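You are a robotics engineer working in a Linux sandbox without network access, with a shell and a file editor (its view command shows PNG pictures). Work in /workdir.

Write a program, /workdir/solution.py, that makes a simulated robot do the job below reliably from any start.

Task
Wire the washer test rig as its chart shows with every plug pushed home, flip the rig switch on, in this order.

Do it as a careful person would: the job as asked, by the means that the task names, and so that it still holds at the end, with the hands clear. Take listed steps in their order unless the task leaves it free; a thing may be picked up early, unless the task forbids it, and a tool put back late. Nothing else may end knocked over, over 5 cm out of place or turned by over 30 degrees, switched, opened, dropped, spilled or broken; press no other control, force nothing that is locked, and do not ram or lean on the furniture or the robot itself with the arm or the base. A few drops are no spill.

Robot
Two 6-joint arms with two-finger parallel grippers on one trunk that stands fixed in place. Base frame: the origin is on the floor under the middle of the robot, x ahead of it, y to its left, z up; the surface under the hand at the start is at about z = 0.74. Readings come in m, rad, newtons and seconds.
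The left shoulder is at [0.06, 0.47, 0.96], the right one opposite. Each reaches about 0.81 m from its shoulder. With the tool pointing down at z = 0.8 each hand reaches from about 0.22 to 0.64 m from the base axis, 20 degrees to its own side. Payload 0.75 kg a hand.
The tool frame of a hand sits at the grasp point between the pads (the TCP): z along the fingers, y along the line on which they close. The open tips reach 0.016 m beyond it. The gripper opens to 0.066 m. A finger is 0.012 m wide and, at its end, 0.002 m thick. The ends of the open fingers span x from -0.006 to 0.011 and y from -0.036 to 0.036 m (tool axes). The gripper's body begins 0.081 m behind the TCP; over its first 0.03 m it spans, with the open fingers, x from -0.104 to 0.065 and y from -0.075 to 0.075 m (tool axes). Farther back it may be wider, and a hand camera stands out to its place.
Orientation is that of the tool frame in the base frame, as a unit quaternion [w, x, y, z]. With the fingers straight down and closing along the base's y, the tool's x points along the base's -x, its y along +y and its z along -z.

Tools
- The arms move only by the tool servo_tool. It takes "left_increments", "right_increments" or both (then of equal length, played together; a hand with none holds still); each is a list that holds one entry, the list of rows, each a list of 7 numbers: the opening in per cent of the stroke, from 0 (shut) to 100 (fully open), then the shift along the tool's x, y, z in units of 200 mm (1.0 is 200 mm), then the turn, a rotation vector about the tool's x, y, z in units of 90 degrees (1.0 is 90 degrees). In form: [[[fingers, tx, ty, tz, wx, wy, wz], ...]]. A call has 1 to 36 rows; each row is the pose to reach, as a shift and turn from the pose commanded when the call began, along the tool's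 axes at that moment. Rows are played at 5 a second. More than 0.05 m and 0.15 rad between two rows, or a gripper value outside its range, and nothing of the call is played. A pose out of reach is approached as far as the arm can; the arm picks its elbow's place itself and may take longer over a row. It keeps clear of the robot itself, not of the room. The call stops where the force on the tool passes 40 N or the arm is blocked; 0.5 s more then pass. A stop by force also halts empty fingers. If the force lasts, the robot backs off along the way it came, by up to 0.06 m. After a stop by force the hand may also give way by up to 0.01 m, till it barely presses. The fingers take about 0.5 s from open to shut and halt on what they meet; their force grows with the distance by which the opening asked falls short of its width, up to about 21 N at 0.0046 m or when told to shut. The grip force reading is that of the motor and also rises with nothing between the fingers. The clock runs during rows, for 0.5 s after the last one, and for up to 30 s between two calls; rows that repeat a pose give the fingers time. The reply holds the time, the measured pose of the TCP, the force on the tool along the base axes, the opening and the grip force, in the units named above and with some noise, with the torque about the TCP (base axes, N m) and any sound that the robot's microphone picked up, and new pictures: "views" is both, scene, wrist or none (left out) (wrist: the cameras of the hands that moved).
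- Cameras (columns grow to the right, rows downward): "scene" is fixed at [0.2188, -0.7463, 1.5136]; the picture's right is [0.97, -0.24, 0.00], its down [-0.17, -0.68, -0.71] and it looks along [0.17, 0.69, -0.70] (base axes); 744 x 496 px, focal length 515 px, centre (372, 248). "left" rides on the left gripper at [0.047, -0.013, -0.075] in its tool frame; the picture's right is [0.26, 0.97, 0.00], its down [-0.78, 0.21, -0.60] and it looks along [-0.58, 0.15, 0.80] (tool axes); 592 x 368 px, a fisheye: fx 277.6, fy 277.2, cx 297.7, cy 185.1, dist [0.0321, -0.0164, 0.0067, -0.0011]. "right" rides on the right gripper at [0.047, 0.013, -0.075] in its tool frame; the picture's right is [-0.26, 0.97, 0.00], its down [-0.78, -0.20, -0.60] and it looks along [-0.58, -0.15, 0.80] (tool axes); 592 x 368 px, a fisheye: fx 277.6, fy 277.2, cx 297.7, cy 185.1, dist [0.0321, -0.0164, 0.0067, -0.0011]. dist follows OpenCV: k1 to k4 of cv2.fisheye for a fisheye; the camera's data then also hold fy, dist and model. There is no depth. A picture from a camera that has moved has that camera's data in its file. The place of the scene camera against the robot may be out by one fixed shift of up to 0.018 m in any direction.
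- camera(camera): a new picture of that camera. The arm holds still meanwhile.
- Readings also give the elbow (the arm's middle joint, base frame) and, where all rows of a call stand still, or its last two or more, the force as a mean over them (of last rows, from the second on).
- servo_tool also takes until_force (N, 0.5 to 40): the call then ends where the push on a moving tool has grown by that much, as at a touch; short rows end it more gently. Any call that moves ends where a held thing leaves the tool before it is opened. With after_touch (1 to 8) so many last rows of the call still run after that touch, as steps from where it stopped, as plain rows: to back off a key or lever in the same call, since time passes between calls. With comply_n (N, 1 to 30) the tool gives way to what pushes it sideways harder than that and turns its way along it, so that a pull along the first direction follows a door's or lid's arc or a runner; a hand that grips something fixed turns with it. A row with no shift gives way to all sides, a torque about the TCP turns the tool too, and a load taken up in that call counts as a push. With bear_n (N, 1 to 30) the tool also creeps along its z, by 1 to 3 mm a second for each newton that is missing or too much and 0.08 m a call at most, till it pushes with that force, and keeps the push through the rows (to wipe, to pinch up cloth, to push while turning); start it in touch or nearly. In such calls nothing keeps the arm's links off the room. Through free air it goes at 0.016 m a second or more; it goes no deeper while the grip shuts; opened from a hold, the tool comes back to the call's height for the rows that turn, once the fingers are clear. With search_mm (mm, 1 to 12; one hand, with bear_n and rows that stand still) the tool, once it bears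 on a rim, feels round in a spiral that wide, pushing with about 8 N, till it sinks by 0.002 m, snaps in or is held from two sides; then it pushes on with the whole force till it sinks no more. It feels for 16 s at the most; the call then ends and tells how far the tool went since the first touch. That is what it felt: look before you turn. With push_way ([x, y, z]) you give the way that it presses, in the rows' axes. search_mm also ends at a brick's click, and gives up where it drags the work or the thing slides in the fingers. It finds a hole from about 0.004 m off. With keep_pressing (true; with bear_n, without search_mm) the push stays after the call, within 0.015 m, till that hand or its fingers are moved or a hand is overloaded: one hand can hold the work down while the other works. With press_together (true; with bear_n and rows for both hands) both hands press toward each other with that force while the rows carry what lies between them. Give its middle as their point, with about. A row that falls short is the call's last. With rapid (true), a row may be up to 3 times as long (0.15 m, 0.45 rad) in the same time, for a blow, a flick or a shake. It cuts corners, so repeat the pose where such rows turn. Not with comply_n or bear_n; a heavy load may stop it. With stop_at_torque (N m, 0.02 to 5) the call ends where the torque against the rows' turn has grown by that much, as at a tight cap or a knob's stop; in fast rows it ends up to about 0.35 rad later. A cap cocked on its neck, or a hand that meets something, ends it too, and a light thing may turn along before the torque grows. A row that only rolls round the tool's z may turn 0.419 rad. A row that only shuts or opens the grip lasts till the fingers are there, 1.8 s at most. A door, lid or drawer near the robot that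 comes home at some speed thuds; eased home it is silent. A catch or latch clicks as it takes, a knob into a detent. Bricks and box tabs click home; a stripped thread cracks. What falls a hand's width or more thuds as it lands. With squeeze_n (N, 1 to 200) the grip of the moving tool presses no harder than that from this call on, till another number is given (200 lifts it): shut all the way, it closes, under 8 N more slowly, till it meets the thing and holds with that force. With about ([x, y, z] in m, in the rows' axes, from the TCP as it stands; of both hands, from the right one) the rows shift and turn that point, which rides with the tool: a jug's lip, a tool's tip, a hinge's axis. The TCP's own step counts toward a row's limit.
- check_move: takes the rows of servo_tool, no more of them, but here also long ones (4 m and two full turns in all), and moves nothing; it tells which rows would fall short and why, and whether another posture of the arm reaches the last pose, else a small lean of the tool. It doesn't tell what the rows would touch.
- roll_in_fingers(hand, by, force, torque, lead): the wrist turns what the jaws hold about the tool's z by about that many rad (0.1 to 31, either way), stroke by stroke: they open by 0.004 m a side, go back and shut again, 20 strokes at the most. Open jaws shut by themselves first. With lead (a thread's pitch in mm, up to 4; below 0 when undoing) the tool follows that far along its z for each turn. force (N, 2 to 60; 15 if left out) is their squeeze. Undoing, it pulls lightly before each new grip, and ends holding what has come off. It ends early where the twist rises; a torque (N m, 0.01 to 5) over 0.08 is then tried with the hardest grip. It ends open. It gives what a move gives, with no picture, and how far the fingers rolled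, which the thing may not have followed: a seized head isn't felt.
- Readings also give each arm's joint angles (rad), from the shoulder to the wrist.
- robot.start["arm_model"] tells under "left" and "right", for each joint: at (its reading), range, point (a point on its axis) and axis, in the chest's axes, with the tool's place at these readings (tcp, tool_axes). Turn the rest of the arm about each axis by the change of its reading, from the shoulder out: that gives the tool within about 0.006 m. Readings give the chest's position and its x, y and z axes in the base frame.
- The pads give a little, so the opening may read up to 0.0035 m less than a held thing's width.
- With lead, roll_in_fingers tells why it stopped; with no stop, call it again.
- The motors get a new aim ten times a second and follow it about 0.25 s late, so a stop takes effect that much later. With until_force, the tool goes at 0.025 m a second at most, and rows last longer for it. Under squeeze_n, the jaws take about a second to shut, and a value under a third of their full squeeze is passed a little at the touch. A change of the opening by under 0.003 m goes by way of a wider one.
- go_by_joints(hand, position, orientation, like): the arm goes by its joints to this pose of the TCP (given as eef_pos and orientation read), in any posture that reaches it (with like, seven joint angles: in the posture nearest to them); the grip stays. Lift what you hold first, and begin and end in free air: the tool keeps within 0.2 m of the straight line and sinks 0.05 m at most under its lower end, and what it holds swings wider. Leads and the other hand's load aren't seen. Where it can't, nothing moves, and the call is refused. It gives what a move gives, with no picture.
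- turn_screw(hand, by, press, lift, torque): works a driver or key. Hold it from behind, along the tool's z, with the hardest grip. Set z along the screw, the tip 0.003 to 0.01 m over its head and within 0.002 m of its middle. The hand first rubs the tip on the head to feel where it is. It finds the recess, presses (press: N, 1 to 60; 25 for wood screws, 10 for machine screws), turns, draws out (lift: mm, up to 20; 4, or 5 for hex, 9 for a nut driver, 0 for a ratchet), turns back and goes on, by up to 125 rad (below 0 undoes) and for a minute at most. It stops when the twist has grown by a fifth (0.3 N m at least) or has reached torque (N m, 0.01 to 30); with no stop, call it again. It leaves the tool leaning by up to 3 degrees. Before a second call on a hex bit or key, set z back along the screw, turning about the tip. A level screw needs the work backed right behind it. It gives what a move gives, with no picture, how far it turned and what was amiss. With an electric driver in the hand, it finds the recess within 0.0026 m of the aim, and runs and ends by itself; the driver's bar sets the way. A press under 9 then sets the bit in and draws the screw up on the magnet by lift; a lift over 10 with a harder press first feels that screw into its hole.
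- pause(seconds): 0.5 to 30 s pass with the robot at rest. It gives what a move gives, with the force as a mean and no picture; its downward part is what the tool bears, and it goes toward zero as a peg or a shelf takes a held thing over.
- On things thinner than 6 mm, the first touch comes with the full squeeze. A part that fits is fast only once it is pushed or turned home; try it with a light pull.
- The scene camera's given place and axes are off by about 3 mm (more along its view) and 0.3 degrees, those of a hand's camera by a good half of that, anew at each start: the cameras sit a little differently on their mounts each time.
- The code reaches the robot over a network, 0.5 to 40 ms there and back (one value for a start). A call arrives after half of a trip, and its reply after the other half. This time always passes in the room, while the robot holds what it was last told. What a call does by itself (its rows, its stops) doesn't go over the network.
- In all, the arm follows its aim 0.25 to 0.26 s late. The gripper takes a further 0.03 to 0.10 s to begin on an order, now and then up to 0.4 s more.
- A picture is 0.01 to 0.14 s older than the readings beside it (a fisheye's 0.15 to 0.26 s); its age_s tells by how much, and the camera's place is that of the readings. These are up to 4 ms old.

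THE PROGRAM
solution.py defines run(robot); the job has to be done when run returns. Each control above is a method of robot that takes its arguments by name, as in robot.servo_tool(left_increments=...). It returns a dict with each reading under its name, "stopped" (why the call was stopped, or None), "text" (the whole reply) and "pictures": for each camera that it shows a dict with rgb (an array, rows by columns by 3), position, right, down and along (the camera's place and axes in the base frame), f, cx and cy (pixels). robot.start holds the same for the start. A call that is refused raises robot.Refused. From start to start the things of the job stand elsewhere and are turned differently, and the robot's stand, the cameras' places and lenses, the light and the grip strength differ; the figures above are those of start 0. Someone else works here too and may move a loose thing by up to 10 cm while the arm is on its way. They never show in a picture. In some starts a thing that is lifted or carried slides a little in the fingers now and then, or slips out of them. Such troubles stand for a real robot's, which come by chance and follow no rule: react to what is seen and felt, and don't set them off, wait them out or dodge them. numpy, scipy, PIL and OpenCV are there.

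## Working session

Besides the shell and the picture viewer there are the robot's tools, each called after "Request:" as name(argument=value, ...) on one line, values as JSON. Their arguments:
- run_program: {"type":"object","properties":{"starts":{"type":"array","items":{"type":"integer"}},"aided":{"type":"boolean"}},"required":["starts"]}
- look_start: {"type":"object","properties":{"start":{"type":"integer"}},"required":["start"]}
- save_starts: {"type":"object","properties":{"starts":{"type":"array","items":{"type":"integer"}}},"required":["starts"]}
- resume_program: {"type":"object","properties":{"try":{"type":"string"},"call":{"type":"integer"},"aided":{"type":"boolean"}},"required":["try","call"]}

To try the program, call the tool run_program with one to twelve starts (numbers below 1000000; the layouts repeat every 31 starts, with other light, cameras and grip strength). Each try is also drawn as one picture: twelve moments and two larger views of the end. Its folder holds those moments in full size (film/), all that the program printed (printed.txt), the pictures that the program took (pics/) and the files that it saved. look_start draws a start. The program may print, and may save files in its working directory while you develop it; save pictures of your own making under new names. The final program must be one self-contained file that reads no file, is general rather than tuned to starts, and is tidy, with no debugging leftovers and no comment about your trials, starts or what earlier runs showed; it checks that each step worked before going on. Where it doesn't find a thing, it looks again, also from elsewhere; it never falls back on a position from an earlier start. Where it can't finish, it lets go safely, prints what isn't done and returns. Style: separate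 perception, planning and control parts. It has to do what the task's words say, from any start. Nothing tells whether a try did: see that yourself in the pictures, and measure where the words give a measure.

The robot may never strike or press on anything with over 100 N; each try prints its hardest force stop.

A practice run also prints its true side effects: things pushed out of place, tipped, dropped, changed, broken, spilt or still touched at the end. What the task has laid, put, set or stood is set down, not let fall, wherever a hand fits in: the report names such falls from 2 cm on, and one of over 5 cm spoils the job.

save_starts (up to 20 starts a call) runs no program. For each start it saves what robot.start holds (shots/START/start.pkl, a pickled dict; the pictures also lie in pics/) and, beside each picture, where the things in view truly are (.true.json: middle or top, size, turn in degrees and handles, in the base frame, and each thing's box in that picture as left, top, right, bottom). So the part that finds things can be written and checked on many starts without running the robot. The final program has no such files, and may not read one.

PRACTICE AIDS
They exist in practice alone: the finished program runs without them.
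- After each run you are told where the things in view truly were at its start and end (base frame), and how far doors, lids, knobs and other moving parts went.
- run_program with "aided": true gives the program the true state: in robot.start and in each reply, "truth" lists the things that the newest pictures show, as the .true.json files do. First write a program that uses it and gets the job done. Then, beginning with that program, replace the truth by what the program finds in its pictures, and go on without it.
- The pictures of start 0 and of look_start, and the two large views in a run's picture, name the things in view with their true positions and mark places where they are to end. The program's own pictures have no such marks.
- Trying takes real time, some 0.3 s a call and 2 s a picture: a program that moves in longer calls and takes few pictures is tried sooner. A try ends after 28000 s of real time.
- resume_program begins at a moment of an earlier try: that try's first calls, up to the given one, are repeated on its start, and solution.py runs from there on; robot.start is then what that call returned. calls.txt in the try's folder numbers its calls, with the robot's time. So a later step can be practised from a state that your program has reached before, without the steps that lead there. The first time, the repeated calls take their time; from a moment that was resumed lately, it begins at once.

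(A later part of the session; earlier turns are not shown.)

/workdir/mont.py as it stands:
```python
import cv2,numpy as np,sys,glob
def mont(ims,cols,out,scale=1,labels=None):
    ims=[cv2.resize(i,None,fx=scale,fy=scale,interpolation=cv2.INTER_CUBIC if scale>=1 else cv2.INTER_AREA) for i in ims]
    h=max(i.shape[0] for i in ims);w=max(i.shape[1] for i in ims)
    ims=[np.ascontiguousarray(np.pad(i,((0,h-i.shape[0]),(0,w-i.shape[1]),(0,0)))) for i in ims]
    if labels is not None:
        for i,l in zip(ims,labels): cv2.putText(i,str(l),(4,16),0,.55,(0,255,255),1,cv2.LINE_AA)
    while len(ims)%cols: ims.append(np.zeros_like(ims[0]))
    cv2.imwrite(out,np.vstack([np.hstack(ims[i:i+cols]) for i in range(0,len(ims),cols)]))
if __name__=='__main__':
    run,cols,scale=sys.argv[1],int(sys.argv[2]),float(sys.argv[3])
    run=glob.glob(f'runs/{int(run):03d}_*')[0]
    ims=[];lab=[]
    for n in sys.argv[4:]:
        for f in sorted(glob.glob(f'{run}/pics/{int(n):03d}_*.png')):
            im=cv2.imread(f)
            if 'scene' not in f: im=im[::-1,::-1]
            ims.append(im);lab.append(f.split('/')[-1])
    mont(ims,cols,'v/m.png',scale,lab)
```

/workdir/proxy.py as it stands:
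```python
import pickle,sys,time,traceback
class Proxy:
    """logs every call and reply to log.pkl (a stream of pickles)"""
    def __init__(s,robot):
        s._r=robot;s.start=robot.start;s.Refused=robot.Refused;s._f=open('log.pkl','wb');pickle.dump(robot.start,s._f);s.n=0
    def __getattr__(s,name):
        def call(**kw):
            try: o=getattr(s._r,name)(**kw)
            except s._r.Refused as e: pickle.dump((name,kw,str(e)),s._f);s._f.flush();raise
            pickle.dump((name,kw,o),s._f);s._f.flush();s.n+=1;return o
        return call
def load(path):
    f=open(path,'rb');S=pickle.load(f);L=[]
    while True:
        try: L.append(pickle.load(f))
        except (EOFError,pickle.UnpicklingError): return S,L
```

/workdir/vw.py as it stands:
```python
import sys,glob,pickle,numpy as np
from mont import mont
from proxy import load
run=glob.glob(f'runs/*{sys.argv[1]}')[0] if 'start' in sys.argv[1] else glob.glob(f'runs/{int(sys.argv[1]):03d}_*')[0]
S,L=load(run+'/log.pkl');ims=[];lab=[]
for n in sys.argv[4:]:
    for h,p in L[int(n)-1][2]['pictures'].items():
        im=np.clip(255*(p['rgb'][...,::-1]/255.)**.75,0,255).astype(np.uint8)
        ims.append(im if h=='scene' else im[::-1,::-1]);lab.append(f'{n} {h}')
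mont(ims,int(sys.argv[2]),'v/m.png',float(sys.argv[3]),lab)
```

Request:
run_program(starts=[62,63,64,68,69,70,71,73,74,75,77,80])

```text
start 62: the simulator could not run this start; take another

start 63: the simulator could not run this start; take another

start 64: the program ran to its end; ended at 696 s after 302 calls; force stops 1, the hardest at 40 N; side effects: none; picture: runs/014_start64/film.png
truly, at the start (base frame, m): blue lead middle [0.286, 0.291, 0.723]; blue plug middle [0.418, 0.099, 0.748], turned -90.0 degrees; blue plug middle [0.406, 0.498, 0.748], turned -84.0 degrees; green lead middle [0.368, 0.272, 0.743]; green plug middle [0.483, 0.139, 0.748], turned -84.0 degrees; green plug middle [0.45, 0.428, 0.748], turned -84.0 degrees; red lead middle [0.395, 0.287, 0.743]; red plug middle [0.473, 0.206, 0.748], turned -84.0 degrees; red plug middle [0.454, 0.384, 0.748], turned -84.0 degrees; yellow lead middle [0.384, -0.216, 0.743]; yellow plug middle [0.428, -0.111, 0.748], turned -75.0 degrees; yellow plug middle [0.474, -0.285, 0.748], turned -75.0 degrees; orange lead middle [0.314, -0.2, 0.743]; orange plug middle [0.395, -0.044, 0.748], turned -83.0 degrees; orange plug middle [0.429, -0.332, 0.748], turned -83.0 degrees; purple lead middle [0.307, -0.189, 0.743]
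truly, at the end (base frame, m): blue lead middle [0.37, 0.324, 0.75]; blue plug middle [0.513, 0.214, 0.758], turned -74.0 degrees; blue plug middle [0.525, 0.445, 0.786], turned -91.0 degrees; green lead middle [0.438, 0.186, 0.762]; green plug middle [0.526, 0.028, 0.786], turned -90.0 degrees; green plug middle [0.526, 0.345, 0.786], turned -90.0 degrees; red lead middle [0.458, 0.18, 0.755]; red plug middle [0.512, 0.177, 0.748], turned -20.0 degrees; red plug middle [0.525, 0.245, 0.786], turned -91.0 degrees; yellow lead middle [0.448, -0.107, 0.765]; yellow plug middle [0.526, -0.06, 0.786], turned -90.0 degrees; yellow plug middle [0.526, -0.145, 0.786], turned -89.0 degrees; orange lead middle [0.43, -0.119, 0.759]; orange plug middle [0.526, -0.016, 0.786], turned -91.0 degrees; orange plug middle [0.525, -0.245, 0.786], turned -90.0 degrees; purple lead middle [0.4, -0.137, 0.753]
Setback: the fingers didn't get hold of the RED plug.
Setback: the fingers didn't get hold of the RED plug.
Setback: the RED plug lies otherwise than it seemed.
Setback: the RED plug lies otherwise than it seemed.
Setback: no hand can take the RED plug.
Setback: no hand can take the RED plug.
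Setback: no hand can take the RED plug.
Setback: there is no plug in A.
Setback: no hand can take the BLUE plug.
Setback: no hand can take the BLUE plug.
Setback: no hand can take the BLUE plug.
Setback: no hand can take the BLUE plug.
Setback: no hand can take the BLUE plug.
Setback: no hand can take the BLUE plug.
Not done: the rig is not switched on; sockets left to wire: A, B.

start 68: the simulator could not run this start; take another

start 69: the program ran to its end; ended at 484 s after 220 calls; force stops 0; side effects: none; picture: runs/014_start69/film.png
truly, at the start (base frame, m): blue lead middle [0.269, 0.186, 0.743]; blue plug middle [0.387, -0.02, 0.748], turned -93.0 degrees; blue plug middle [0.407, 0.379, 0.748], turned -93.0 degrees; green lead middle [0.283, 0.177, 0.743]; green plug middle [0.4, 0.046, 0.748], turned -82.0 degrees; green plug middle [0.361, 0.334, 0.748], turned -82.0 degrees; red lead middle [0.342, 0.19, 0.743]; red plug middle [0.399, 0.092, 0.748], turned -97.0 degrees; red plug middle [0.423, 0.271, 0.748], turned -97.0 degrees; yellow lead middle [0.325, -0.284, 0.743]; yellow plug middle [0.391, -0.192, 0.748], turned -88.0 degrees; yellow plug middle [0.397, -0.372, 0.748], turned -88.0 degrees; orange lead middle [0.279, -0.276, 0.743]; orange plug middle [0.382, -0.132, 0.748], turned -94.0 degrees; orange plug middle [0.367, -0.426, 0.748], turned -92.0 degrees; purple lead middle [0.236, -0.306, 0.728]
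truly, at the end (base frame, m): blue lead middle [0.329, 0.201, 0.753]; blue plug middle [0.476, 0.06, 0.785], turned -91.0 degrees; blue plug middle [0.476, 0.345, 0.786], turned -90.0 degrees; green lead middle [0.385, 0.087, 0.766]; green plug middle [0.476, -0.072, 0.786], turned -90.0 degrees; green plug middle [0.476, 0.245, 0.785], turned -90.0 degrees; red lead middle [0.401, 0.08, 0.768]; red plug middle [0.476, 0.016, 0.786], turned -90.0 degrees; red plug middle [0.476, 0.145, 0.786], turned -90.0 degrees; yellow lead middle [0.395, -0.204, 0.77]; yellow plug middle [0.475, -0.159, 0.786], turned -91.0 degrees; yellow plug middle [0.476, -0.245, 0.786], turned -90.0 degrees; orange lead middle [0.369, -0.235, 0.758]; orange plug middle [0.476, -0.116, 0.786], turned -90.0 degrees; orange plug middle [0.476, -0.345, 0.786], turned -90.0 degrees; purple lead middle [0.356, -0.234, 0.757]
Done: every plug is home and the rig is switched on.

start 70: the program ran to its end; ended at 472 s after 223 calls; force stops 0; side effects: none; picture: runs/014_start70/film.png
truly, at the start (base frame, m): blue lead middle [0.306, 0.178, 0.743]; blue plug middle [0.421, -0.026, 0.748], turned -93.0 degrees; blue plug middle [0.434, 0.373, 0.748], turned -91.0 degrees; green lead middle [0.286, 0.18, 0.744]; green plug middle [0.377, 0.035, 0.748], turned -90.0 degrees; green plug middle [0.395, 0.323, 0.748], turned -88.0 degrees; red lead middle [0.338, 0.184, 0.743]; red plug middle [0.394, 0.085, 0.748], turned -98.0 degrees; red plug middle [0.418, 0.264, 0.748], turned -98.0 degrees; yellow lead middle [0.317, -0.259, 0.745]; yellow plug middle [0.419, -0.206, 0.748], turned -115.0 degrees; yellow plug middle [0.336, -0.375, 0.748], turned -121.0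 degrees; orange lead middle [0.316, -0.271, 0.743]; orange plug middle [0.408, -0.123, 0.748], turned -87.0 degrees; orange plug middle [0.421, -0.412, 0.748], turned -87.0 degrees; purple lead middle [0.294, -0.285, 0.743]
truly, at the end (base frame, m): blue lead middle [0.369, 0.15, 0.757]; blue plug middle [0.476, 0.06, 0.786], turned -90.0 degrees; blue plug middle [0.476, 0.345, 0.786], turned -89.0 degrees; green lead middle [0.383, 0.093, 0.762]; green plug middle [0.475, -0.072, 0.786], turned -91.0 degrees; green plug middle [0.476, 0.245, 0.786], turned -90.0 degrees; red lead middle [0.399, 0.078, 0.776]; red plug middle [0.476, 0.016, 0.786], turned -90.0 degrees; red plug middle [0.476, 0.145, 0.786], turned -90.0 degrees; yellow lead middle [0.396, -0.205, 0.77]; yellow plug middle [0.476, -0.16, 0.786], turned -90.0 degrees; yellow plug middle [0.476, -0.245, 0.786], turned -90.0 degrees; orange lead middle [0.374, -0.219, 0.756]; orange plug middle [0.475, -0.115, 0.785], turned -92.0 degrees; orange plug middle [0.475, -0.345, 0.786], turned -90.0 degrees; purple lead middle [0.358, -0.232, 0.753]
Done: every plug is home and the rig is switched on.

start 71: the program ran to its end; ended at 550 s after 242 calls; force stops 0; side effects: none; picture: runs/014_start71/film.png
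truly, at the start (base frame, m): blue lead middle [0.342, 0.135, 0.743]; blue plug middle [0.462, -0.077, 0.748], turned -96.0 degrees; blue plug middle [0.468, 0.323, 0.748], turned -91.0 degrees; green lead middle [0.312, 0.093, 0.743]; green plug middle [0.448, -0.027, 0.748], turned -81.0 degrees; green plug middle [0.376, 0.255, 0.748], turned -77.0 degrees; red lead middle [0.396, 0.134, 0.743]; red plug middle [0.479, 0.057, 0.748], turned -80.0 degrees; red plug middle [0.449, 0.235, 0.748], turned -80.0 degrees; yellow lead middle [0.389, -0.34, 0.743]; yellow plug middle [0.454, -0.248, 0.748], turned -87.0 degrees; yellow plug middle [0.462, -0.427, 0.748], turned -87.0 degrees; orange lead middle [0.315, -0.334, 0.745]; orange plug middle [0.415, -0.194, 0.748], turned -92.0 degrees; orange plug middle [0.415, -0.477, 0.748], turned -90.0 degrees; purple lead middle [0.328, -0.316, 0.743]
truly, at the end (base frame, m): blue lead middle [0.378, 0.153, 0.753]; blue plug middle [0.526, 0.01, 0.786], turned -90.0 degrees; blue plug middle [0.525, 0.295, 0.785], turned -90.0 degrees; green lead middle [0.434, 0.037, 0.767]; green plug middle [0.526, -0.122, 0.786], turned -91.0 degrees; green plug middle [0.526, 0.195, 0.786], turned -90.0 degrees; red lead middle [0.448, 0.03, 0.759]; red plug middle [0.495, 0.023, 0.748], turned -21.0 degrees; red plug middle [0.526, 0.095, 0.786], turned -90.0 degrees; yellow lead middle [0.445, -0.256, 0.768]; yellow plug middle [0.526, -0.21, 0.785], turned -91.0 degrees; yellow plug middle [0.525, -0.295, 0.786], turned -89.0 degrees; orange lead middle [0.419, -0.279, 0.756]; orange plug middle [0.526, -0.166, 0.785], turned -90.0 degrees; orange plug middle [0.526, -0.395, 0.786], turned -90.0 degrees; purple lead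 middle [0.401, -0.289, 0.755]
Setback: the BLUE plug didn't go into DRAIN PUMP.
Setback: no hand can take the RED plug.
Setback: no hand can take the RED plug.
Setback: no hand can take the RED plug.
Setback: no hand can take the RED plug.
Setback: no hand can take the RED plug.
Setback: no hand can take the RED plug.
Setback: no hand can take the RED plug.
Not done: the rig is not switched on; sockets left to wire: B.

start 73: the program ran to its end; ended at 473 s after 225 calls; force stops 0; side effects: none; picture: runs/014_start73/film.png
truly, at the start (base frame, m): blue lead middle [0.286, 0.168, 0.743]; blue plug middle [0.432, -0.02, 0.748], turned -85.0 degrees; blue plug middle [0.395, 0.379, 0.748], turned -85.0 degrees; green lead middle [0.219, 0.158, 0.735]; green plug middle [0.326, 0.021, 0.748], turned -85.0 degrees; green plug middle [0.305, 0.31, 0.748], turned -86.0 degrees; red lead middle [0.322, 0.155, 0.743]; red plug middle [0.395, 0.068, 0.748], turned -88.0 degrees; red plug middle [0.388, 0.247, 0.748], turned -88.0 degrees; yellow lead middle [0.279, -0.256, 0.744]; yellow plug middle [0.342, -0.162, 0.748], turned -87.0 degrees; yellow plug middle [0.354, -0.342, 0.748], turned -87.0 degrees; orange lead middle [0.328, -0.287, 0.744]; orange plug middle [0.43, -0.156, 0.748], turned -89.0 degrees; orange plug middle [0.434, -0.446, 0.748], turned -89.0 degrees; purple lead middle [0.285, -0.303, 0.743]
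truly, at the end (base frame, m): blue lead middle [0.332, 0.183, 0.754]; blue plug middle [0.475, 0.06, 0.786], turned -90.0 degrees; blue plug middle [0.476, 0.345, 0.786], turned -90.0 degrees; green lead middle [0.384, 0.087, 0.767]; green plug middle [0.475, -0.072, 0.786], turned -91.0 degrees; green plug middle [0.476, 0.245, 0.786], turned -90.0 degrees; red lead middle [0.4, 0.08, 0.77]; red plug middle [0.476, 0.016, 0.786], turned -90.0 degrees; red plug middle [0.476, 0.145, 0.786], turned -90.0 degrees; yellow lead middle [0.398, -0.21, 0.765]; yellow plug middle [0.476, -0.161, 0.787], turned -88.0 degrees; yellow plug middle [0.476, -0.245, 0.786], turned -90.0 degrees; orange lead middle [0.366, -0.215, 0.759]; orange plug middle [0.476, -0.116, 0.785], turned -91.0 degrees; orange plug middle [0.476, -0.345, 0.786], turned -90.0 degrees; purple lead middle [0.347, -0.236, 0.756]
Done: every plug is home and the rig is switched on.

start 74: the program ran to its end; ended at 539 s after 232 calls; force stops 0; side effects: none; picture: runs/014_start74/film.png
truly, at the start (base frame, m): blue lead middle [0.256, 0.301, 0.712]; blue plug middle [0.371, 0.1, 0.749], turned -94.0 degrees; blue plug middle [0.38, 0.498, 0.748], turned -88.0 degrees; green lead middle [0.379, 0.337, 0.743]; green plug middle [0.476, 0.192, 0.748], turned -89.0 degrees; green plug middle [0.47, 0.482, 0.748], turned -91.0 degrees; red lead middle [0.358, 0.328, 0.745]; red plug middle [0.401, 0.225, 0.748], turned -103.0 degrees; red plug middle [0.449, 0.393, 0.748], turned -107.0 degrees; yellow lead middle [0.398, -0.123, 0.743]; yellow plug middle [0.466, -0.032, 0.748], turned -90.0 degrees; yellow plug middle [0.468, -0.212, 0.748], turned -90.0 degrees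; orange lead middle [0.336, -0.123, 0.743]; orange plug middle [0.424, 0.029, 0.748], turned -87.0 degrees; orange plug middle [0.443, -0.261, 0.748], turned -86.0 degrees; purple lead middle [0.327, -0.119, 0.743]
truly, at the end (base frame, m): blue lead middle [0.393, 0.326, 0.755]; blue plug middle [0.525, 0.21, 0.786], turned -91.0 degrees; blue plug middle [0.525, 0.495, 0.786], turned -90.0 degrees; green lead middle [0.439, 0.239, 0.759]; green plug middle [0.526, 0.078, 0.786], turned -91.0 degrees; green plug middle [0.526, 0.395, 0.786], turned -90.0 degrees; red lead middle [0.483, 0.17, 0.783]; red plug middle [0.451, 0.117, 0.768], turned -113.0 degrees; red plug middle [0.523, 0.291, 0.786], turned -79.0 degrees; yellow lead middle [0.446, -0.055, 0.769]; yellow plug middle [0.526, -0.01, 0.786], turned -90.0 degrees; yellow plug middle [0.526, -0.095, 0.786], turned -90.0 degrees; orange lead middle [0.418, -0.082, 0.76]; orange plug middle [0.526, 0.034, 0.786], turned -90.0 degrees; orange plug middle [0.526, -0.195, 0.786], turned -90.0 degrees; purple lead middle [0.397, -0.102, 0.752]
Setback: there is no plug in B.
Setback: the RED plug isn't where it was.
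Setback: the RED plug isn't where it was.
Setback: the RED plug isn't where it was.
Setback: the RED plug isn't where it was.
Setback: the RED plug isn't where it was.
Setback: the RED plug isn't where it was.
Not done: the rig is not switched on; sockets left to wire: B.

start 75: the simulator could not run this start; take another

start 77: the program ran to its end; ended at 461 s after 219 calls; force stops 0; side effects: none; picture: runs/014_start77/film.png
truly, at the start (base frame, m): blue lead middle [0.278, 0.175, 0.726]; blue plug middle [0.429, -0.007, 0.748], turned -87.0 degrees; blue plug middle [0.381, 0.389, 0.748], turned -82.0 degrees; green lead middle [0.289, 0.192, 0.743]; green plug middle [0.382, 0.043, 0.748], turned -92.0 degrees; green plug middle [0.393, 0.333, 0.748], turned -92.0 degrees; red lead middle [0.378, 0.22, 0.743]; red plug middle [0.407, 0.11, 0.748], turned -113.0 degrees; red plug middle [0.477, 0.276, 0.748], turned -113.0 degrees; yellow lead middle [0.364, -0.322, 0.743]; yellow plug middle [0.378, -0.21, 0.748], turned -59.0 degrees; yellow plug middle [0.47, -0.365, 0.748], turned -59.0 degrees; orange lead middle [0.317, -0.298, 0.744]; orange plug middle [0.399, -0.142, 0.748], turned -82.0 degrees; orange plug middle [0.436, -0.43, 0.748], turned -84.0 degrees; purple lead middle [0.34, -0.273, 0.743]
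truly, at the end (base frame, m): blue lead middle [0.396, 0.174, 0.754]; blue plug middle [0.526, 0.06, 0.786], turned -90.0 degrees; blue plug middle [0.526, 0.345, 0.786], turned -90.0 degrees; green lead middle [0.436, 0.087, 0.764]; green plug middle [0.526, -0.072, 0.786], turned -90.0 degrees; green plug middle [0.526, 0.245, 0.786], turned -90.0 degrees; red lead middle [0.448, 0.08, 0.773]; red plug middle [0.525, 0.016, 0.786], turned -90.0 degrees; red plug middle [0.525, 0.145, 0.786], turned -90.0 degrees; yellow lead middle [0.446, -0.202, 0.77]; yellow plug middle [0.526, -0.16, 0.786], turned -91.0 degrees; yellow plug middle [0.526, -0.245, 0.786], turned -90.0 degrees; orange lead middle [0.417, -0.231, 0.76]; orange plug middle [0.526, -0.116, 0.786], turned -90.0 degrees; orange plug middle [0.526, -0.345, 0.786], turned -90.0 degrees; purple lead middle [0.405, -0.24, 0.754]
Done: every plug is home and the rig is switched on.

start 80: the simulator could not run this start; take another
```

```bash
cd /workdir; ls runs | tail -14; python3 summ.py 14 2>&1 | cut -c1-170
```

```text
013_start41
013_start54
014_start62
014_start63
014_start64
014_start68
014_start69
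014_start70
014_start71
014_start73
014_start74
014_start75
014_start77
014_start80
== runs/014_start62  113  257  999 
  37 GREEN INLET VALVE | held 0.771 [   1.3    0.3   -0.9   -0.2 -152.8    8.7] marks 2
  80 GREEN D | stroke [-92.3  92.4  19.5] [-99.1  99.7  19.5] [-0.1  0.5  0.2] [ -5.9 -11.5   4.6]
  81 GREEN D | TROUBLE the GREEN plug isn't where it was
  max push 27 near 12 snaps 6
== runs/014_start63   74  143  179 
  max push 28 near 11 snaps 4
== runs/014_start64  301  693 1809 
   4  | chart 0 0 0.000
  11  | chart 0 0 0.000
  58 RED B | down [ 0.1 -3.5  6. ] [ 0.3 -3.2  6. ]
  60 RED B | TROUBLE the fingers didn't get hold of the RED plug
  74 BLUE DRAIN PUMP | plan left 4.9 15 0.004 24 [-14. 395.  46.]
  79 BLUE DRAIN PUMP | held 0.744 [ 9.7  0.7  0.8 -2.1 -6.3 40.3] marks 3
 127 PURPLE C | down [-0.5 -1.9  4.2] [-7.2  9.5  6. ]
 150 YELLOW F | STOPPED stopped in row 5 (right hand): the force on the tool passed its limit at 40 N (the readings are from after the stop); the 
 150 YELLOW F | feed [ 0.7  1.3 -1.7] [-3.7 -2.1  3.3]
 151 YELLOW F | feed [ 0.3  1.4 -1.7] [-12.2 -12.4   2.3]
 172 ORANGE E | feed [ 0.4  2.2 -3. ] [-27.9 -26.3   8.9]
 173 ORANGE E | feed [ 0.6  2.3 -3. ] [-28.5 -26.    9. ]
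 208 RED B | down [-0.3 -4.8  4.4] [-0.1 -5.2  8.2]
 210 RED B | TROUBLE the fingers didn't get hold of the RED plug
 215 GREEN D | stroke [-63.   87.8  19.4] [-66.6  97.1  19.4] [-1.1 -2.2  0.2] [ 6.2 -9.  -5.4]
 233 RED B | stroke [-47.3 101.7  20.3] [-53.4 109.6  20.3] [2.1 0.5 0.5] [  9.5 -12.4  -6.1]
 237 RED B | stroke [-46.1 101.8  19.2] [-36.4  99.1  19.2] [ 1.8 -0.1  1.5] [-7.6  9.6  2.3]
 241 RED B | stroke [-45.  102.9  18. ] [-35.7  99.4  18. ] [-0.2 -0.7  0.3] [-8.6 11.1  3.5]
 245 RED B | stroke [-44.1 103.5  17. ] [-35.1  99.2  17. ] [ 1.8 -1.5  0.1] [-9.7 11.3  4.1]
 246 RED B | TROUBLE the RED plug lies otherwise than it seemed
 247 RED B | plan left 5.4 45 0.004 -24 [-14.  66.  46.]
 251 RED B | stroke [-43.4 106.2  20. ] [-45.  116.1  20. ] [-0.1 -1.7 -0.7] [  6.6 -11.5  -5.1]
 255 RED B | stroke [-44.  103.9  18.8] [-31.8 104.1  18.8] [-0.1  0.3  0.3] [-6.7  9.1  4.2]
 259 RED B | stroke [-36.4 104.5  17.9] [-27.  101.   17.9] [-1.6 -2.3 -1.3] [-7.6  9.6  3.4]
 263 RED B | stroke [-37.6 110.5  17. ] [-25.5 111.4  17. ] [-2.7 -3.6 -0.2] [-11.2   9.1   3.6]
 264 RED B | TROUBLE the RED plug lies otherwise than it seemed
 265 RED B | TEXT heard: pop
 265 RED B | TROUBLE no hand can take the RED plug
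 266 RED B | TROUBLE no hand can take the RED plug
 267 RED B | TROUBLE no hand can take the RED plug
 269 RED B | inspect A 0.145 [-4.7 -1.3  0.5 -1.7  6.3 23.1]
 270 RED B | inspect A 0.170 [-4.1 -1.  -0.5  2.6 -9.9  2.8]
 271 RED B | seated A 0.119 [-4.4 -0.1  0.   0.  -1.9  1.9]
 272 RED B | seated A 0.107 [-5.  -0.3 -0.  -0.  -2.3  5.5]
 272 RED B | TROUBLE there is no plug in A
 278 BLUE A | seen [-20.5 162.8   8.5] 16.9 fit 0.701 up 0.999 marks 4
 278 BLUE A | TROUBLE no hand can take the BLUE plug
 279 BLUE A | TROUBLE no hand can take the BLUE plug
 280 BLUE A | TROUBLE no hand can take the BLUE plug
 281 BLUE A | TROUBLE no hand can take the BLUE plug
 282 BLUE A | TROUBLE no hand can take the BLUE plug
 283 BLUE A | TROUBLE no hand can take the BLUE plug
 292 BLUE A | inspect C 0.872 [ -3.1  -1.8   0.8   3.1 -15.3  59.9]
  max push 34 near 40 snaps 11
== runs/014_start68   74  158  202 
  38 GREEN D | stroke [-143.6   78.6   20. ] [-137.2   86.3   20. ] [ 1.6 -0.2  2.2] [ 4.  -6.9 -4.3]
  43 GREEN D | held 0.596 [ -0.6  -0.1   2.6  -3.7 -17.6 -18.6] marks 7
  70 RED B | stroke [-54.9  88.   18.7] [-45.1  86.3  18.7] [ 0.2 -1.  -0.4] [-10.1   8.7   3.2]
  max push 31 near 8 snaps 3
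== runs/014_start69  219  481 1567 
   4  | chart 6 3 -0.160
  11  | chart 6 3 -0.160
  15  | chart 6 3 -0.160
  16  | chart 6 3 -0.160
  31 ORANGE HEAT SENSOR | plan right 4.6 20 0 -24 [ -14. -295.   46.]
  38 ORANGE HEAT SENSOR | held 0.854 [  4.7  -0.3   0.5  -3.4 -43.3  -9.7] marks 3
  96 BLUE A | stroke [-108.    30.3   18.7] [-112.5   39.3   18.7] [ 0.8 -0.4  0. ] [  5.5 -13.9  -4.9]
 153 PURPLE MOTOR | plan right 5.4 15 0.004 24 [ -14. -395.   46.]
 158 PURPLE MOTOR | held 0.790 [  6.7  -0.3   0.4 -12.2  -5.7   6.7] marks 1
 173 PURPLE C | feed [ 0.8  1.2 -1.9] [-20.7 -21.3   6. ]
 174 PURPLE C | feed [ 1.1  1.2 -1.7] [-20.1 -21.7   6.9]
 179 PURPLE C | feed [ 3.3  0.6 -0.2] [-15.9 -17.2   2.8]
  max push 33 near 31 snaps 12
== runs/014_start70  222  468 1594 
   4  | chart 0 0 0.000
  11  | chart 0 0 0.000
  15  | chart 0 0 0.000
  16  | chart 0 0 0.000
  80 RED B | stroke [-98.  117.8  19.4] [-94.1 108.6  19.4] [-0.1  2.  -1.3] [-6.1 11.6  2.2]
 153 ORANGE E | stroke [-87.4 -73.1  19.3] [-92.9 -81.4  19.3] [1.9 0.5 1.3] [ 4.3  7.7 -5.4]
 171 YELLOW F | stroke [ -51.6 -113.4   20.1] [ -41.7 -111.9   20.1] [-0.4  1.2 -1.6] [-6.7 -8.8  3.4]
 174 YELLOW F | down [-3.7  4.1  1.8] [-8.  -2.4  8.7]
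 176 YELLOW F | held 0.955 [  5.   -0.4  -0.6  -7.1  18.9 -30.3] marks 4
 178 YELLOW F | feed [-0.9  2.7 -5.8] [-21.9 -10.7   8.7]
 179 YELLOW F | feed [-0.9  2.6 -7.7] [-23.8 -11.3   8.4]
 192 GREEN D | stroke [-121.1   81.9   18.5] [-108.2   81.3   18.5] [-1.2  0.9 -1.1] [ -5.4 -11.7   2.2]
  max push 31 near 28 snaps 12
== runs/014_start71  241  548 1613 
  54 BLUE DRAIN PUMP | feed [-0.   1.  -5.6] [-23.9   6.    5.6]
  55 BLUE DRAIN PUMP | feed [ 0.7  0.4 -8.6] [-24.9   5.9   5. ]
  56 BLUE DRAIN PUMP | held 0.800 [  -1.2    0.     0.4   -0.4 -112.6   -0.3] marks 5
  61 BLUE DRAIN PUMP | TROUBLE the BLUE plug didn't go into DRAIN PUMP
  85 ORANGE E | feed [-0.4  3.2 -3.2] [-20.9 -11.6   6.7]
  86 ORANGE E | feed [-0.2  3.1 -5.6] [-25.2 -11.7   7.6]
  87 ORANGE E | held 0.829 [  -0.5   -0.     0.2    5.6 -100.5   -3. ] marks 8
 121 YELLOW F | seen [ -51.6 -109.3    7.6] -56.6 fit 0.707 up 1.000 marks 9
 126 YELLOW F | down [-1.   4.2  2.4] [-7.  -3.6  6. ]
 130 YELLOW F | feed [-0.4  2.4 -4.8] [-23.7 -10.7   6.4]
 131 YELLOW F | feed [-0.4  2.6 -7.4] [-25.   -9.3   6.2]
 134 YELLOW F | feed [-0.1  2.3 -4.5] [-22.3  -9.3   6.4]
 135 YELLOW F | feed [ 0.3  2.3 -7.1] [-23.9  -9.1   6.4]
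 140 YELLOW F | feed [ 1.6  0.6 -0.6] [-21.3  -9.4   8.4]
 183 GREEN D | stroke [-96.8  71.6  19. ] [-101.    80.7   19. ] [ 0.9 -0.9  0.1] [ -5.3 -10.    2.4]
 196 RED B | TROUBLE no hand can take the RED plug
 197 RED B | TROUBLE no hand can take the RED plug
 213 RED B | TROUBLE no hand can take the RED plug
 214 RED B | TROUBLE no hand can take the RED plug
 215 RED B | TROUBLE no hand can take the RED plug
 216 RED B | TROUBLE no hand can take the RED plug
 217 RED B | TROUBLE no hand can take the RED plug
 224 RED B | inspect DRAIN PUMP 0.992 [-2.1 -1.1  0.1  9.3 -9.2 15.1]
 239 RED B | inspect E 0.955 [ -2.2   0.6   0.5  11.1 -34.5   3.2]
 240 RED B | inspect F 0.897 [ -1.9  -0.2   0.4 -10.4 -49.7  -7.5]
  max push 30 near 33 snaps 11
== runs/014_start73  224  469 1565 
   4  | chart 0 0 0.000
  11  | chart 0 0 0.000
  15  | chart 0 0 0.000
  16  | chart 0 0 0.000
 112 YELLOW F | stroke [-153.4 -110.9   19. ] [-151.  -101.2   19. ] [-0.7 -0.8 -1.2] [-3.8 -9.3  3.4]
 178 ORANGE E | stroke [-63.5 -98.2  19.9] [ -66.6 -107.7   19.9] [ 0.4  1.1 -0.3] [ 6.6  9.7 -3.8]
 196 GREEN D | stroke [-150.    81.5   18.4] [-148.3   71.6   18.4] [1.5 1.4 1.6] [ 4.9 14.1 -3.9]
  max push 32 near 31 snaps 12
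== runs/014_start74  231  536 1594 
   4  | chart 6 5 -0.144
  72 BLUE DRAIN PUMP | plan left 5.3 15 0.004 -24 [-14. 395.  46.]
  77 BLUE DRAIN PUMP | held 0.827 [ 7.3  0.4 -0.2  2.9 18.4  6.6] marks 2
 113 YELLOW F | plan left 4.7 40 0.004 12 [ -14. -110.   46.]
 159 GREEN D | stroke [-68.7  88.2  19.3] [-71.9  97.7  19.3] [ 1.1 -0.2 -0. ] [ 6.8 -7.5 -4.1]
 164 GREEN D | TEXT heard: pop
 190 PURPLE MOTOR | inspect B 0.000 [0. 0. 0. 0. 0. 0.]
 191 PURPLE MOTOR | seated B 0.000 [0. 0. 0. 0. 0. 0.]
 192 PURPLE MOTOR | seated B 0.000 [0. 0. 0. 0. 0. 0.]
 192 PURPLE MOTOR | TROUBLE there is no plug in B
 193 PURPLE MOTOR | inspect DOOR LOCK 0.872 [ -3.7  -3.9   0.9  -4.   18.3 159. ]
 194 PURPLE MOTOR | seated DOOR LOCK 0.926 [ -3.   -4.4   0.3 -23.3   9.5 160.5]
 198 RED B | TROUBLE the RED plug isn't where it was
 201 RED B | TROUBLE the RED plug isn't where it was
 204 RED B | TROUBLE the RED plug isn't where it was
 207 RED B | TROUBLE the RED plug isn't where it was
 210 RED B | TROUBLE the RED plug isn't where it was
 213 RED B | TROUBLE the RED plug isn't where it was
  max push 31 near 24 snaps 12
== runs/014_start75   89  177  201 
  55 BLUE DRAIN PUMP | plan left 6.3 20 0 24 [-14. 395.  46.]
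  56 BLUE DRAIN PUMP | TROUBLE the BLUE plug lies otherwise than it seemed
  max push 29 near 11 snaps 5
== runs/014_start77  218  457 1574 
 137 ORANGE HEAT SENSOR | stroke [-106.9 -374.2   18. ] [-120.7 -377.2   18. ] [ 1.   0.4 -0.5] [ 8.   1.5 -5.8]
 189 GREEN D | stroke [-162.    92.3   18.5] [-166.7   83.4   18.5] [-1.   1.3  0.3] [ 6.3 15.7 -4.9]
 194 GREEN D | held 0.818 [ 4.7 -0.3  0.  -7.3  8.5 -5.8] marks 6
 207 GREEN D | inspect B 0.982 [-2.2 -0.1  0.8 19.1 -9.2 -0.5]
  max push 34 near 28 snaps 12
== runs/014_start80  166  317 1033 
   4  | chart 6 5 -0.141
  61 YELLOW LEVEL SWITCH | stroke [-130.5 -268.9   19.5] [-138.5 -274.9   19.5] [ 1.4  1.3 -0.7] [ 5.9  4.3 -5. ]
  79 GREEN D | down [1.4 3.2 1.8] [-0.5 -0.9  2.3]
  81 GREEN D | held 0.830 [  -0.2    0.    -1.     1.4 -327.4    6. ] marks 4
  86 GREEN D | TROUBLE the GREEN plug didn't go into D
 131 GREEN D | seen [-111.4   92.9    6.9] 10.5 fit 0.757 up 1.000 marks 12
 135 GREEN D | stroke [-116.1   92.    18.3] [-118.1  101.8   18.3] [1.1 0.3 1.1] [ -5.9 -14.9   2.3]
  max push 28 near 22 snaps 9
```

```bash
cd /workdir; grep -E "wire|plan|order" runs/014_start74/log.txt | cut -c1-90 | head -42; awk '$1>=155 && $1<=175' runs/014_start74/log.txt; python3 vw.py 014_start74 3 1 155 156 160 164 172 191
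```

```text
  14   46   57 order cost 0.869
  14   46   57 wire RED DOOR LOCK [-90.3 293.7   7.1] -16.3
  16   51   62   plan left 1.7 15 0.004 0 [-14. 195.  46.]
  29   71   84 order cost 0.786
  29   71   84 wire RED B [-138.4  126.8    7. ] -13.0
  30   74   88   plan left 0.050 25 0 0 [-14.  66.  46.]
  44   96  112 order cost 0.777
  44   96  112 wire GREEN INLET VALVE [-69.9 383.5   7. ] -1.9
  45  100  116   plan left 1.4 15 0.004 0 [-14. 295.  46.]
  58  119  135 order cost 0.777
  58  119  135 wire BLUE A [-169.3   -0.     8.7] -4.0
  59  122  138   plan left 0.050 25 0 0 [-14. 110.  46.]
  71  141  163 order cost 0.711
  71  141  163 wire BLUE DRAIN PUMP [-159.4  402.9    7.2] 3.5
  72  145  166   plan left 5.3 15 0.004 -24 [-14. 395.  46.]
  84  163  184 order cost 0.711
  84  163  184 wire YELLOW LEVEL SWITCH [ -72.  -313.     7.6] 0.407
  86  169  189   plan right 0.050 25 0 0 [ -14. -195.   46.]
  98  188  208 order cost 0.681
  98  188  208 wire ORANGE HEAT SENSOR [ -96.7 -361.4    7.7] 3.7
  99  191  210   plan right 0.260 20 0 0 [ -14. -295.   46.]
 111  210  231 order cost 0.783
 111  210  231 wire YELLOW F [ -73.5 -124.4    6.9] -50.4
 113  218  237   plan left 4.7 40 0.004 12 [ -14. -110.   46.]
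 126  242  933 order cost 0.826
 126  242  933 wire PURPLE C [-70.2 -28.8   7.8] -3.5
 127  245  937   plan left 0.050 25 0 0 [-14.  22.  46.]
 139  268  966 order cost 0.816
 139  268  966 wire ORANGE E [-115.5  -71.7    7.3] 2.0
 140  270  969   plan left 0.535 30 0 0 [-14. -66.  46.]
 154  295  998 order cost 0.698
 154  295  998 wire GREEN D [-64.2  88.9   9.3] 18.9
 155  298 1001   plan left 0.050 25 0 0 [-14. -22.  46.]
 172  376 1459 order cost 0.030
 172  376 1459 wire PURPLE MOTOR [ -98.9 -424.4    7.7] 11.2
 174  382 1464   plan right 0.243 20 0 0 [ -14. -395.   46.]
 197  436 1512 order cost 0.348
 197  436 1512 wire RED B [-74.3  -2.5   9.7] -40.0
 200  444 1519 order cost 0.361
 200  444 1519 wire RED B [-73.7  -2.7   9.8] -39.8
 203  451 1526 order cost 0.367
 203  451 1526 wire RED B [-73.4  -2.8   9.7] -39.3
 155  298 1001   seen [-63.7  89.7   7.7] 17.0 fit 0.949 up 1.000 marks 3
 155  298 1001   plan left 0.050 25 0 0 [-14. -22.  46.]
 156  301 1004   seen [-64.   89.7   8.1] 17.5 fit 0.948 up 1.000 marks 5
 159  306 1008   stroke [-68.7  88.2  19.3] [-71.9  97.7  19.3] [ 1.1 -0.2 -0. ] [ 6.8 -7.5 -4.1]
 160  308 1011   seen [-63.9  89.7   8.1] 17.5 fit 0.902 up 1.000 marks 4
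 160  308 1011   room [19. 19.]
 161  309 1014    near [ 1.4 -0.4 -0.4]
 162  310 1016   down [-0.6 -0.7  1.6] [-7.   4.3  4.7]
 163  312 1019   shut 18.9
 164  316 1032 TEXT heard: pop
 164  316 1032   held 0.811 [ 0.8 -0.1  0.4 -8.2  6.2  0.8] marks 5
 165  318 1035    near [-0.  -0.2 -0.8]
 166  319 1039    feed [ 5.9 -1.  -0. ] [-15.2  13.2   3.6]
 167  321 1041    push [ 7.2 -0.9 -0.1] [-19.3  16.1   4.6] True False
 168  326 1052    push [10.1 -0.9 -0. ] [-12.6   6.2   3.9] True False
 169  335 1064    push [11.8 -0.8 -0.1] [-19.8  14.    2.3] True True
 172  376 1459   seated D 0.947 [ 0.4 -0.3 -0.1 -1.4  8.7  2. ]
 172  376 1459 order cost 0.030
 172  376 1459 wire PURPLE MOTOR [ -98.9 -424.4    7.7] 11.2
 174  382 1464   seen [ -97.3 -428.     6.9] -12.3 fit 0.976 up 1.000 marks 4
 174  382 1464   plan right 0.243 20 0 0 [ -14. -395.   46.]
 175  385 1466   seen [ -97.7 -428.3    7.2] -13.1 fit 0.946 up 1.000 marks 1
 175  385 1466   room [19. 19.]
```

View /workdir/v/m.png

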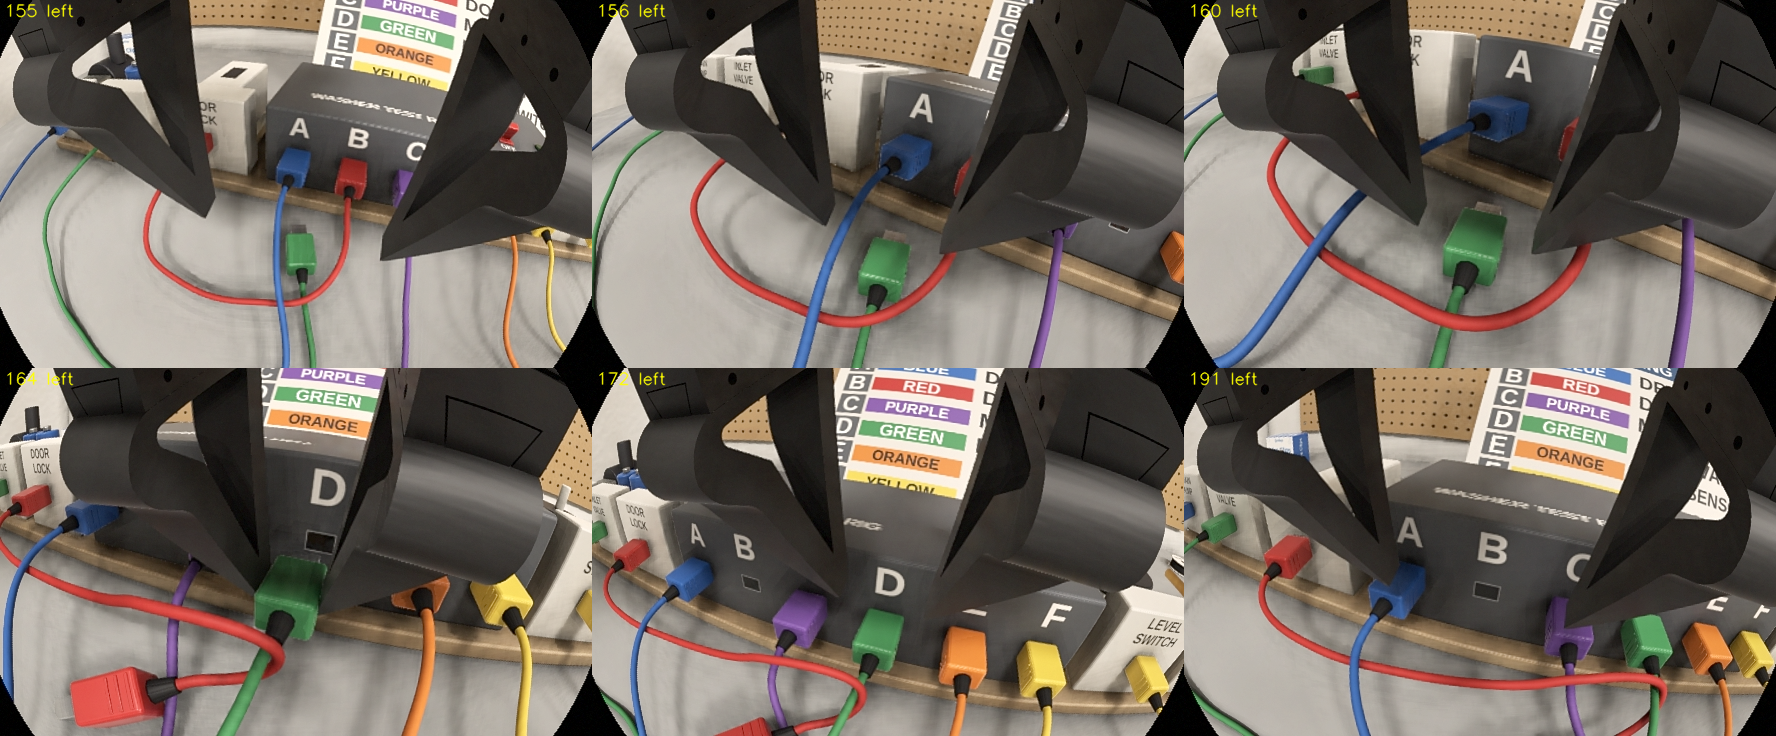

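```bash
cd /workdir; grep -E "wire|plan|TROU" runs/014_start71/log.txt | cut -c1-90 | head -32; awk '$1>=46 && $1<=62' runs/014_start71/log.txt; python3 vw.py 014_start71 3 1 14 16 31 56 180 196
```

```text
  13   42   69 wire RED DOOR LOCK [-91.1 334.5   7.7] 10.7
  15   46   73   plan left 0.050 25 0 0 [-14. 195.  46.]
  29   68   96 wire GREEN INLET VALVE [-163.6  353.4    6.6] 13.6
  30   71   98   plan left 0.050 25 0 0 [-14. 295.  46.]
  46   95  123 wire BLUE DRAIN PUMP [-72.3 424.    7.2] -2.5
  47   98  126   plan left 0.772 20 0 0 [-14. 395.  46.]
  61  120  150 TROUBLE the BLUE plug didn't go into DRAIN PUMP
  61  120  150 wire BLUE A [-77.4  24.1   7.1] -6.2
  63  126  155   plan right 2.5 40 0.004 0 [-14. 110.  46.]
  77  148  848 wire ORANGE E [-125.6  -94.     8.1] -1.3
  78  151  852   plan right 0.056 25 0 0 [-14. -66.  46.]
  94  180  889 wire YELLOW LEVEL SWITCH [ -77.4 -329.3    7.5] 6.1
  95  184  893   plan right 2.1 15 0.004 0 [ -14. -195.   46.]
 107  206  918 wire ORANGE HEAT SENSOR [-123.9 -375.2    7.9] -18.0
 108  209  921   plan right 1.1 20 0 -12 [ -14. -295.   46.]
 120  233  946 wire YELLOW F [ -86.4 -148.2    8.3] 1.4
 121  236  949   plan right 0.613 25 0 12 [ -14. -110.   46.]
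 147  323 1408 wire PURPLE MOTOR [ -95.2 -427.     6.9] 1.4
 148  327 1411   plan right 2.6 15 0.004 0 [ -14. -395.   46.]
 160  346 1430 wire PURPLE C [-84.  -24.    7.4] -1.0
 161  350 1433   plan right 0.050 25 0 0 [-14.  22.  46.]
 178  379 1461 wire GREEN D [-92.1  72.7   7.8] 8.7
 179  382 1464   plan right 0.050 25 0 0 [-14. -22.  46.]
 195  409 1494 wire RED B [-58.8 145.3   7.5] 72.2
 196  412 1499 TROUBLE no hand can take the RED plug
 196  412 1499 wire RED B [-42.4 121.    7.1] 68.4
 197  416 1505 TROUBLE no hand can take the RED plug
 197  416 1505 wire BLUE DRAIN PUMP [-70.3 424.2   8. ] -3.5
 199  426 1511   plan left 0.874 15 0.004 0 [-14. 395.  46.]
 211  447 1530 wire RED B [-43.5 121.1   7.8] 69.8
 213  455 1538 TROUBLE no hand can take the RED plug
 213  455 1538 wire RED B [-43.3 121.1   7.7] 69.0
  46   95  123   seated INLET VALVE 0.957 [ 0.4 -0.7 -0.3  0.2  8.6  7.9]
  46   95  123 order cost 0.121
  46   95  123 wire BLUE DRAIN PUMP [-72.3 424.    7.2] -2.5
  47   98  126   seen [-71.9 422.9   7.5] -0.274 fit 0.988 up 1.000 marks 5
  47   98  126   plan left 0.772 20 0 0 [-14. 395.  46.]
  48   99  127   seen [-71.9 422.8   7.5] -0.753 fit 0.973 up 1.000 marks 3
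  48   99  127   room [19. 19.]
  49  100  128    near [-1.  -0.4  1.3]
  50  102  128   down [-0.1  1.1 -0.5] [-5.3  1.5  4.4]
  51  103  129   shut 19.0
  52  106  134   held 0.809 [-0.3 -0.2  2.2 -6.8 -8.8 10.3] marks 4
  53  107  136    near [0.2 0.6 0.6]
  54  109  137    feed [-0.   1.  -5.6] [-23.9   6.    5.6]
  55  110  138    feed [ 0.7  0.4 -8.6] [-24.9   5.9   5. ]
  56  111  141   held 0.800 [  -1.2    0.     0.4   -0.4 -112.6   -0.3] marks 5
  61  120  150 TROUBLE the BLUE plug didn't go into DRAIN PUMP
  61  120  150 order cost 0.121
  61  120  150 wire BLUE A [-77.4  24.1   7.1] -6.2
```

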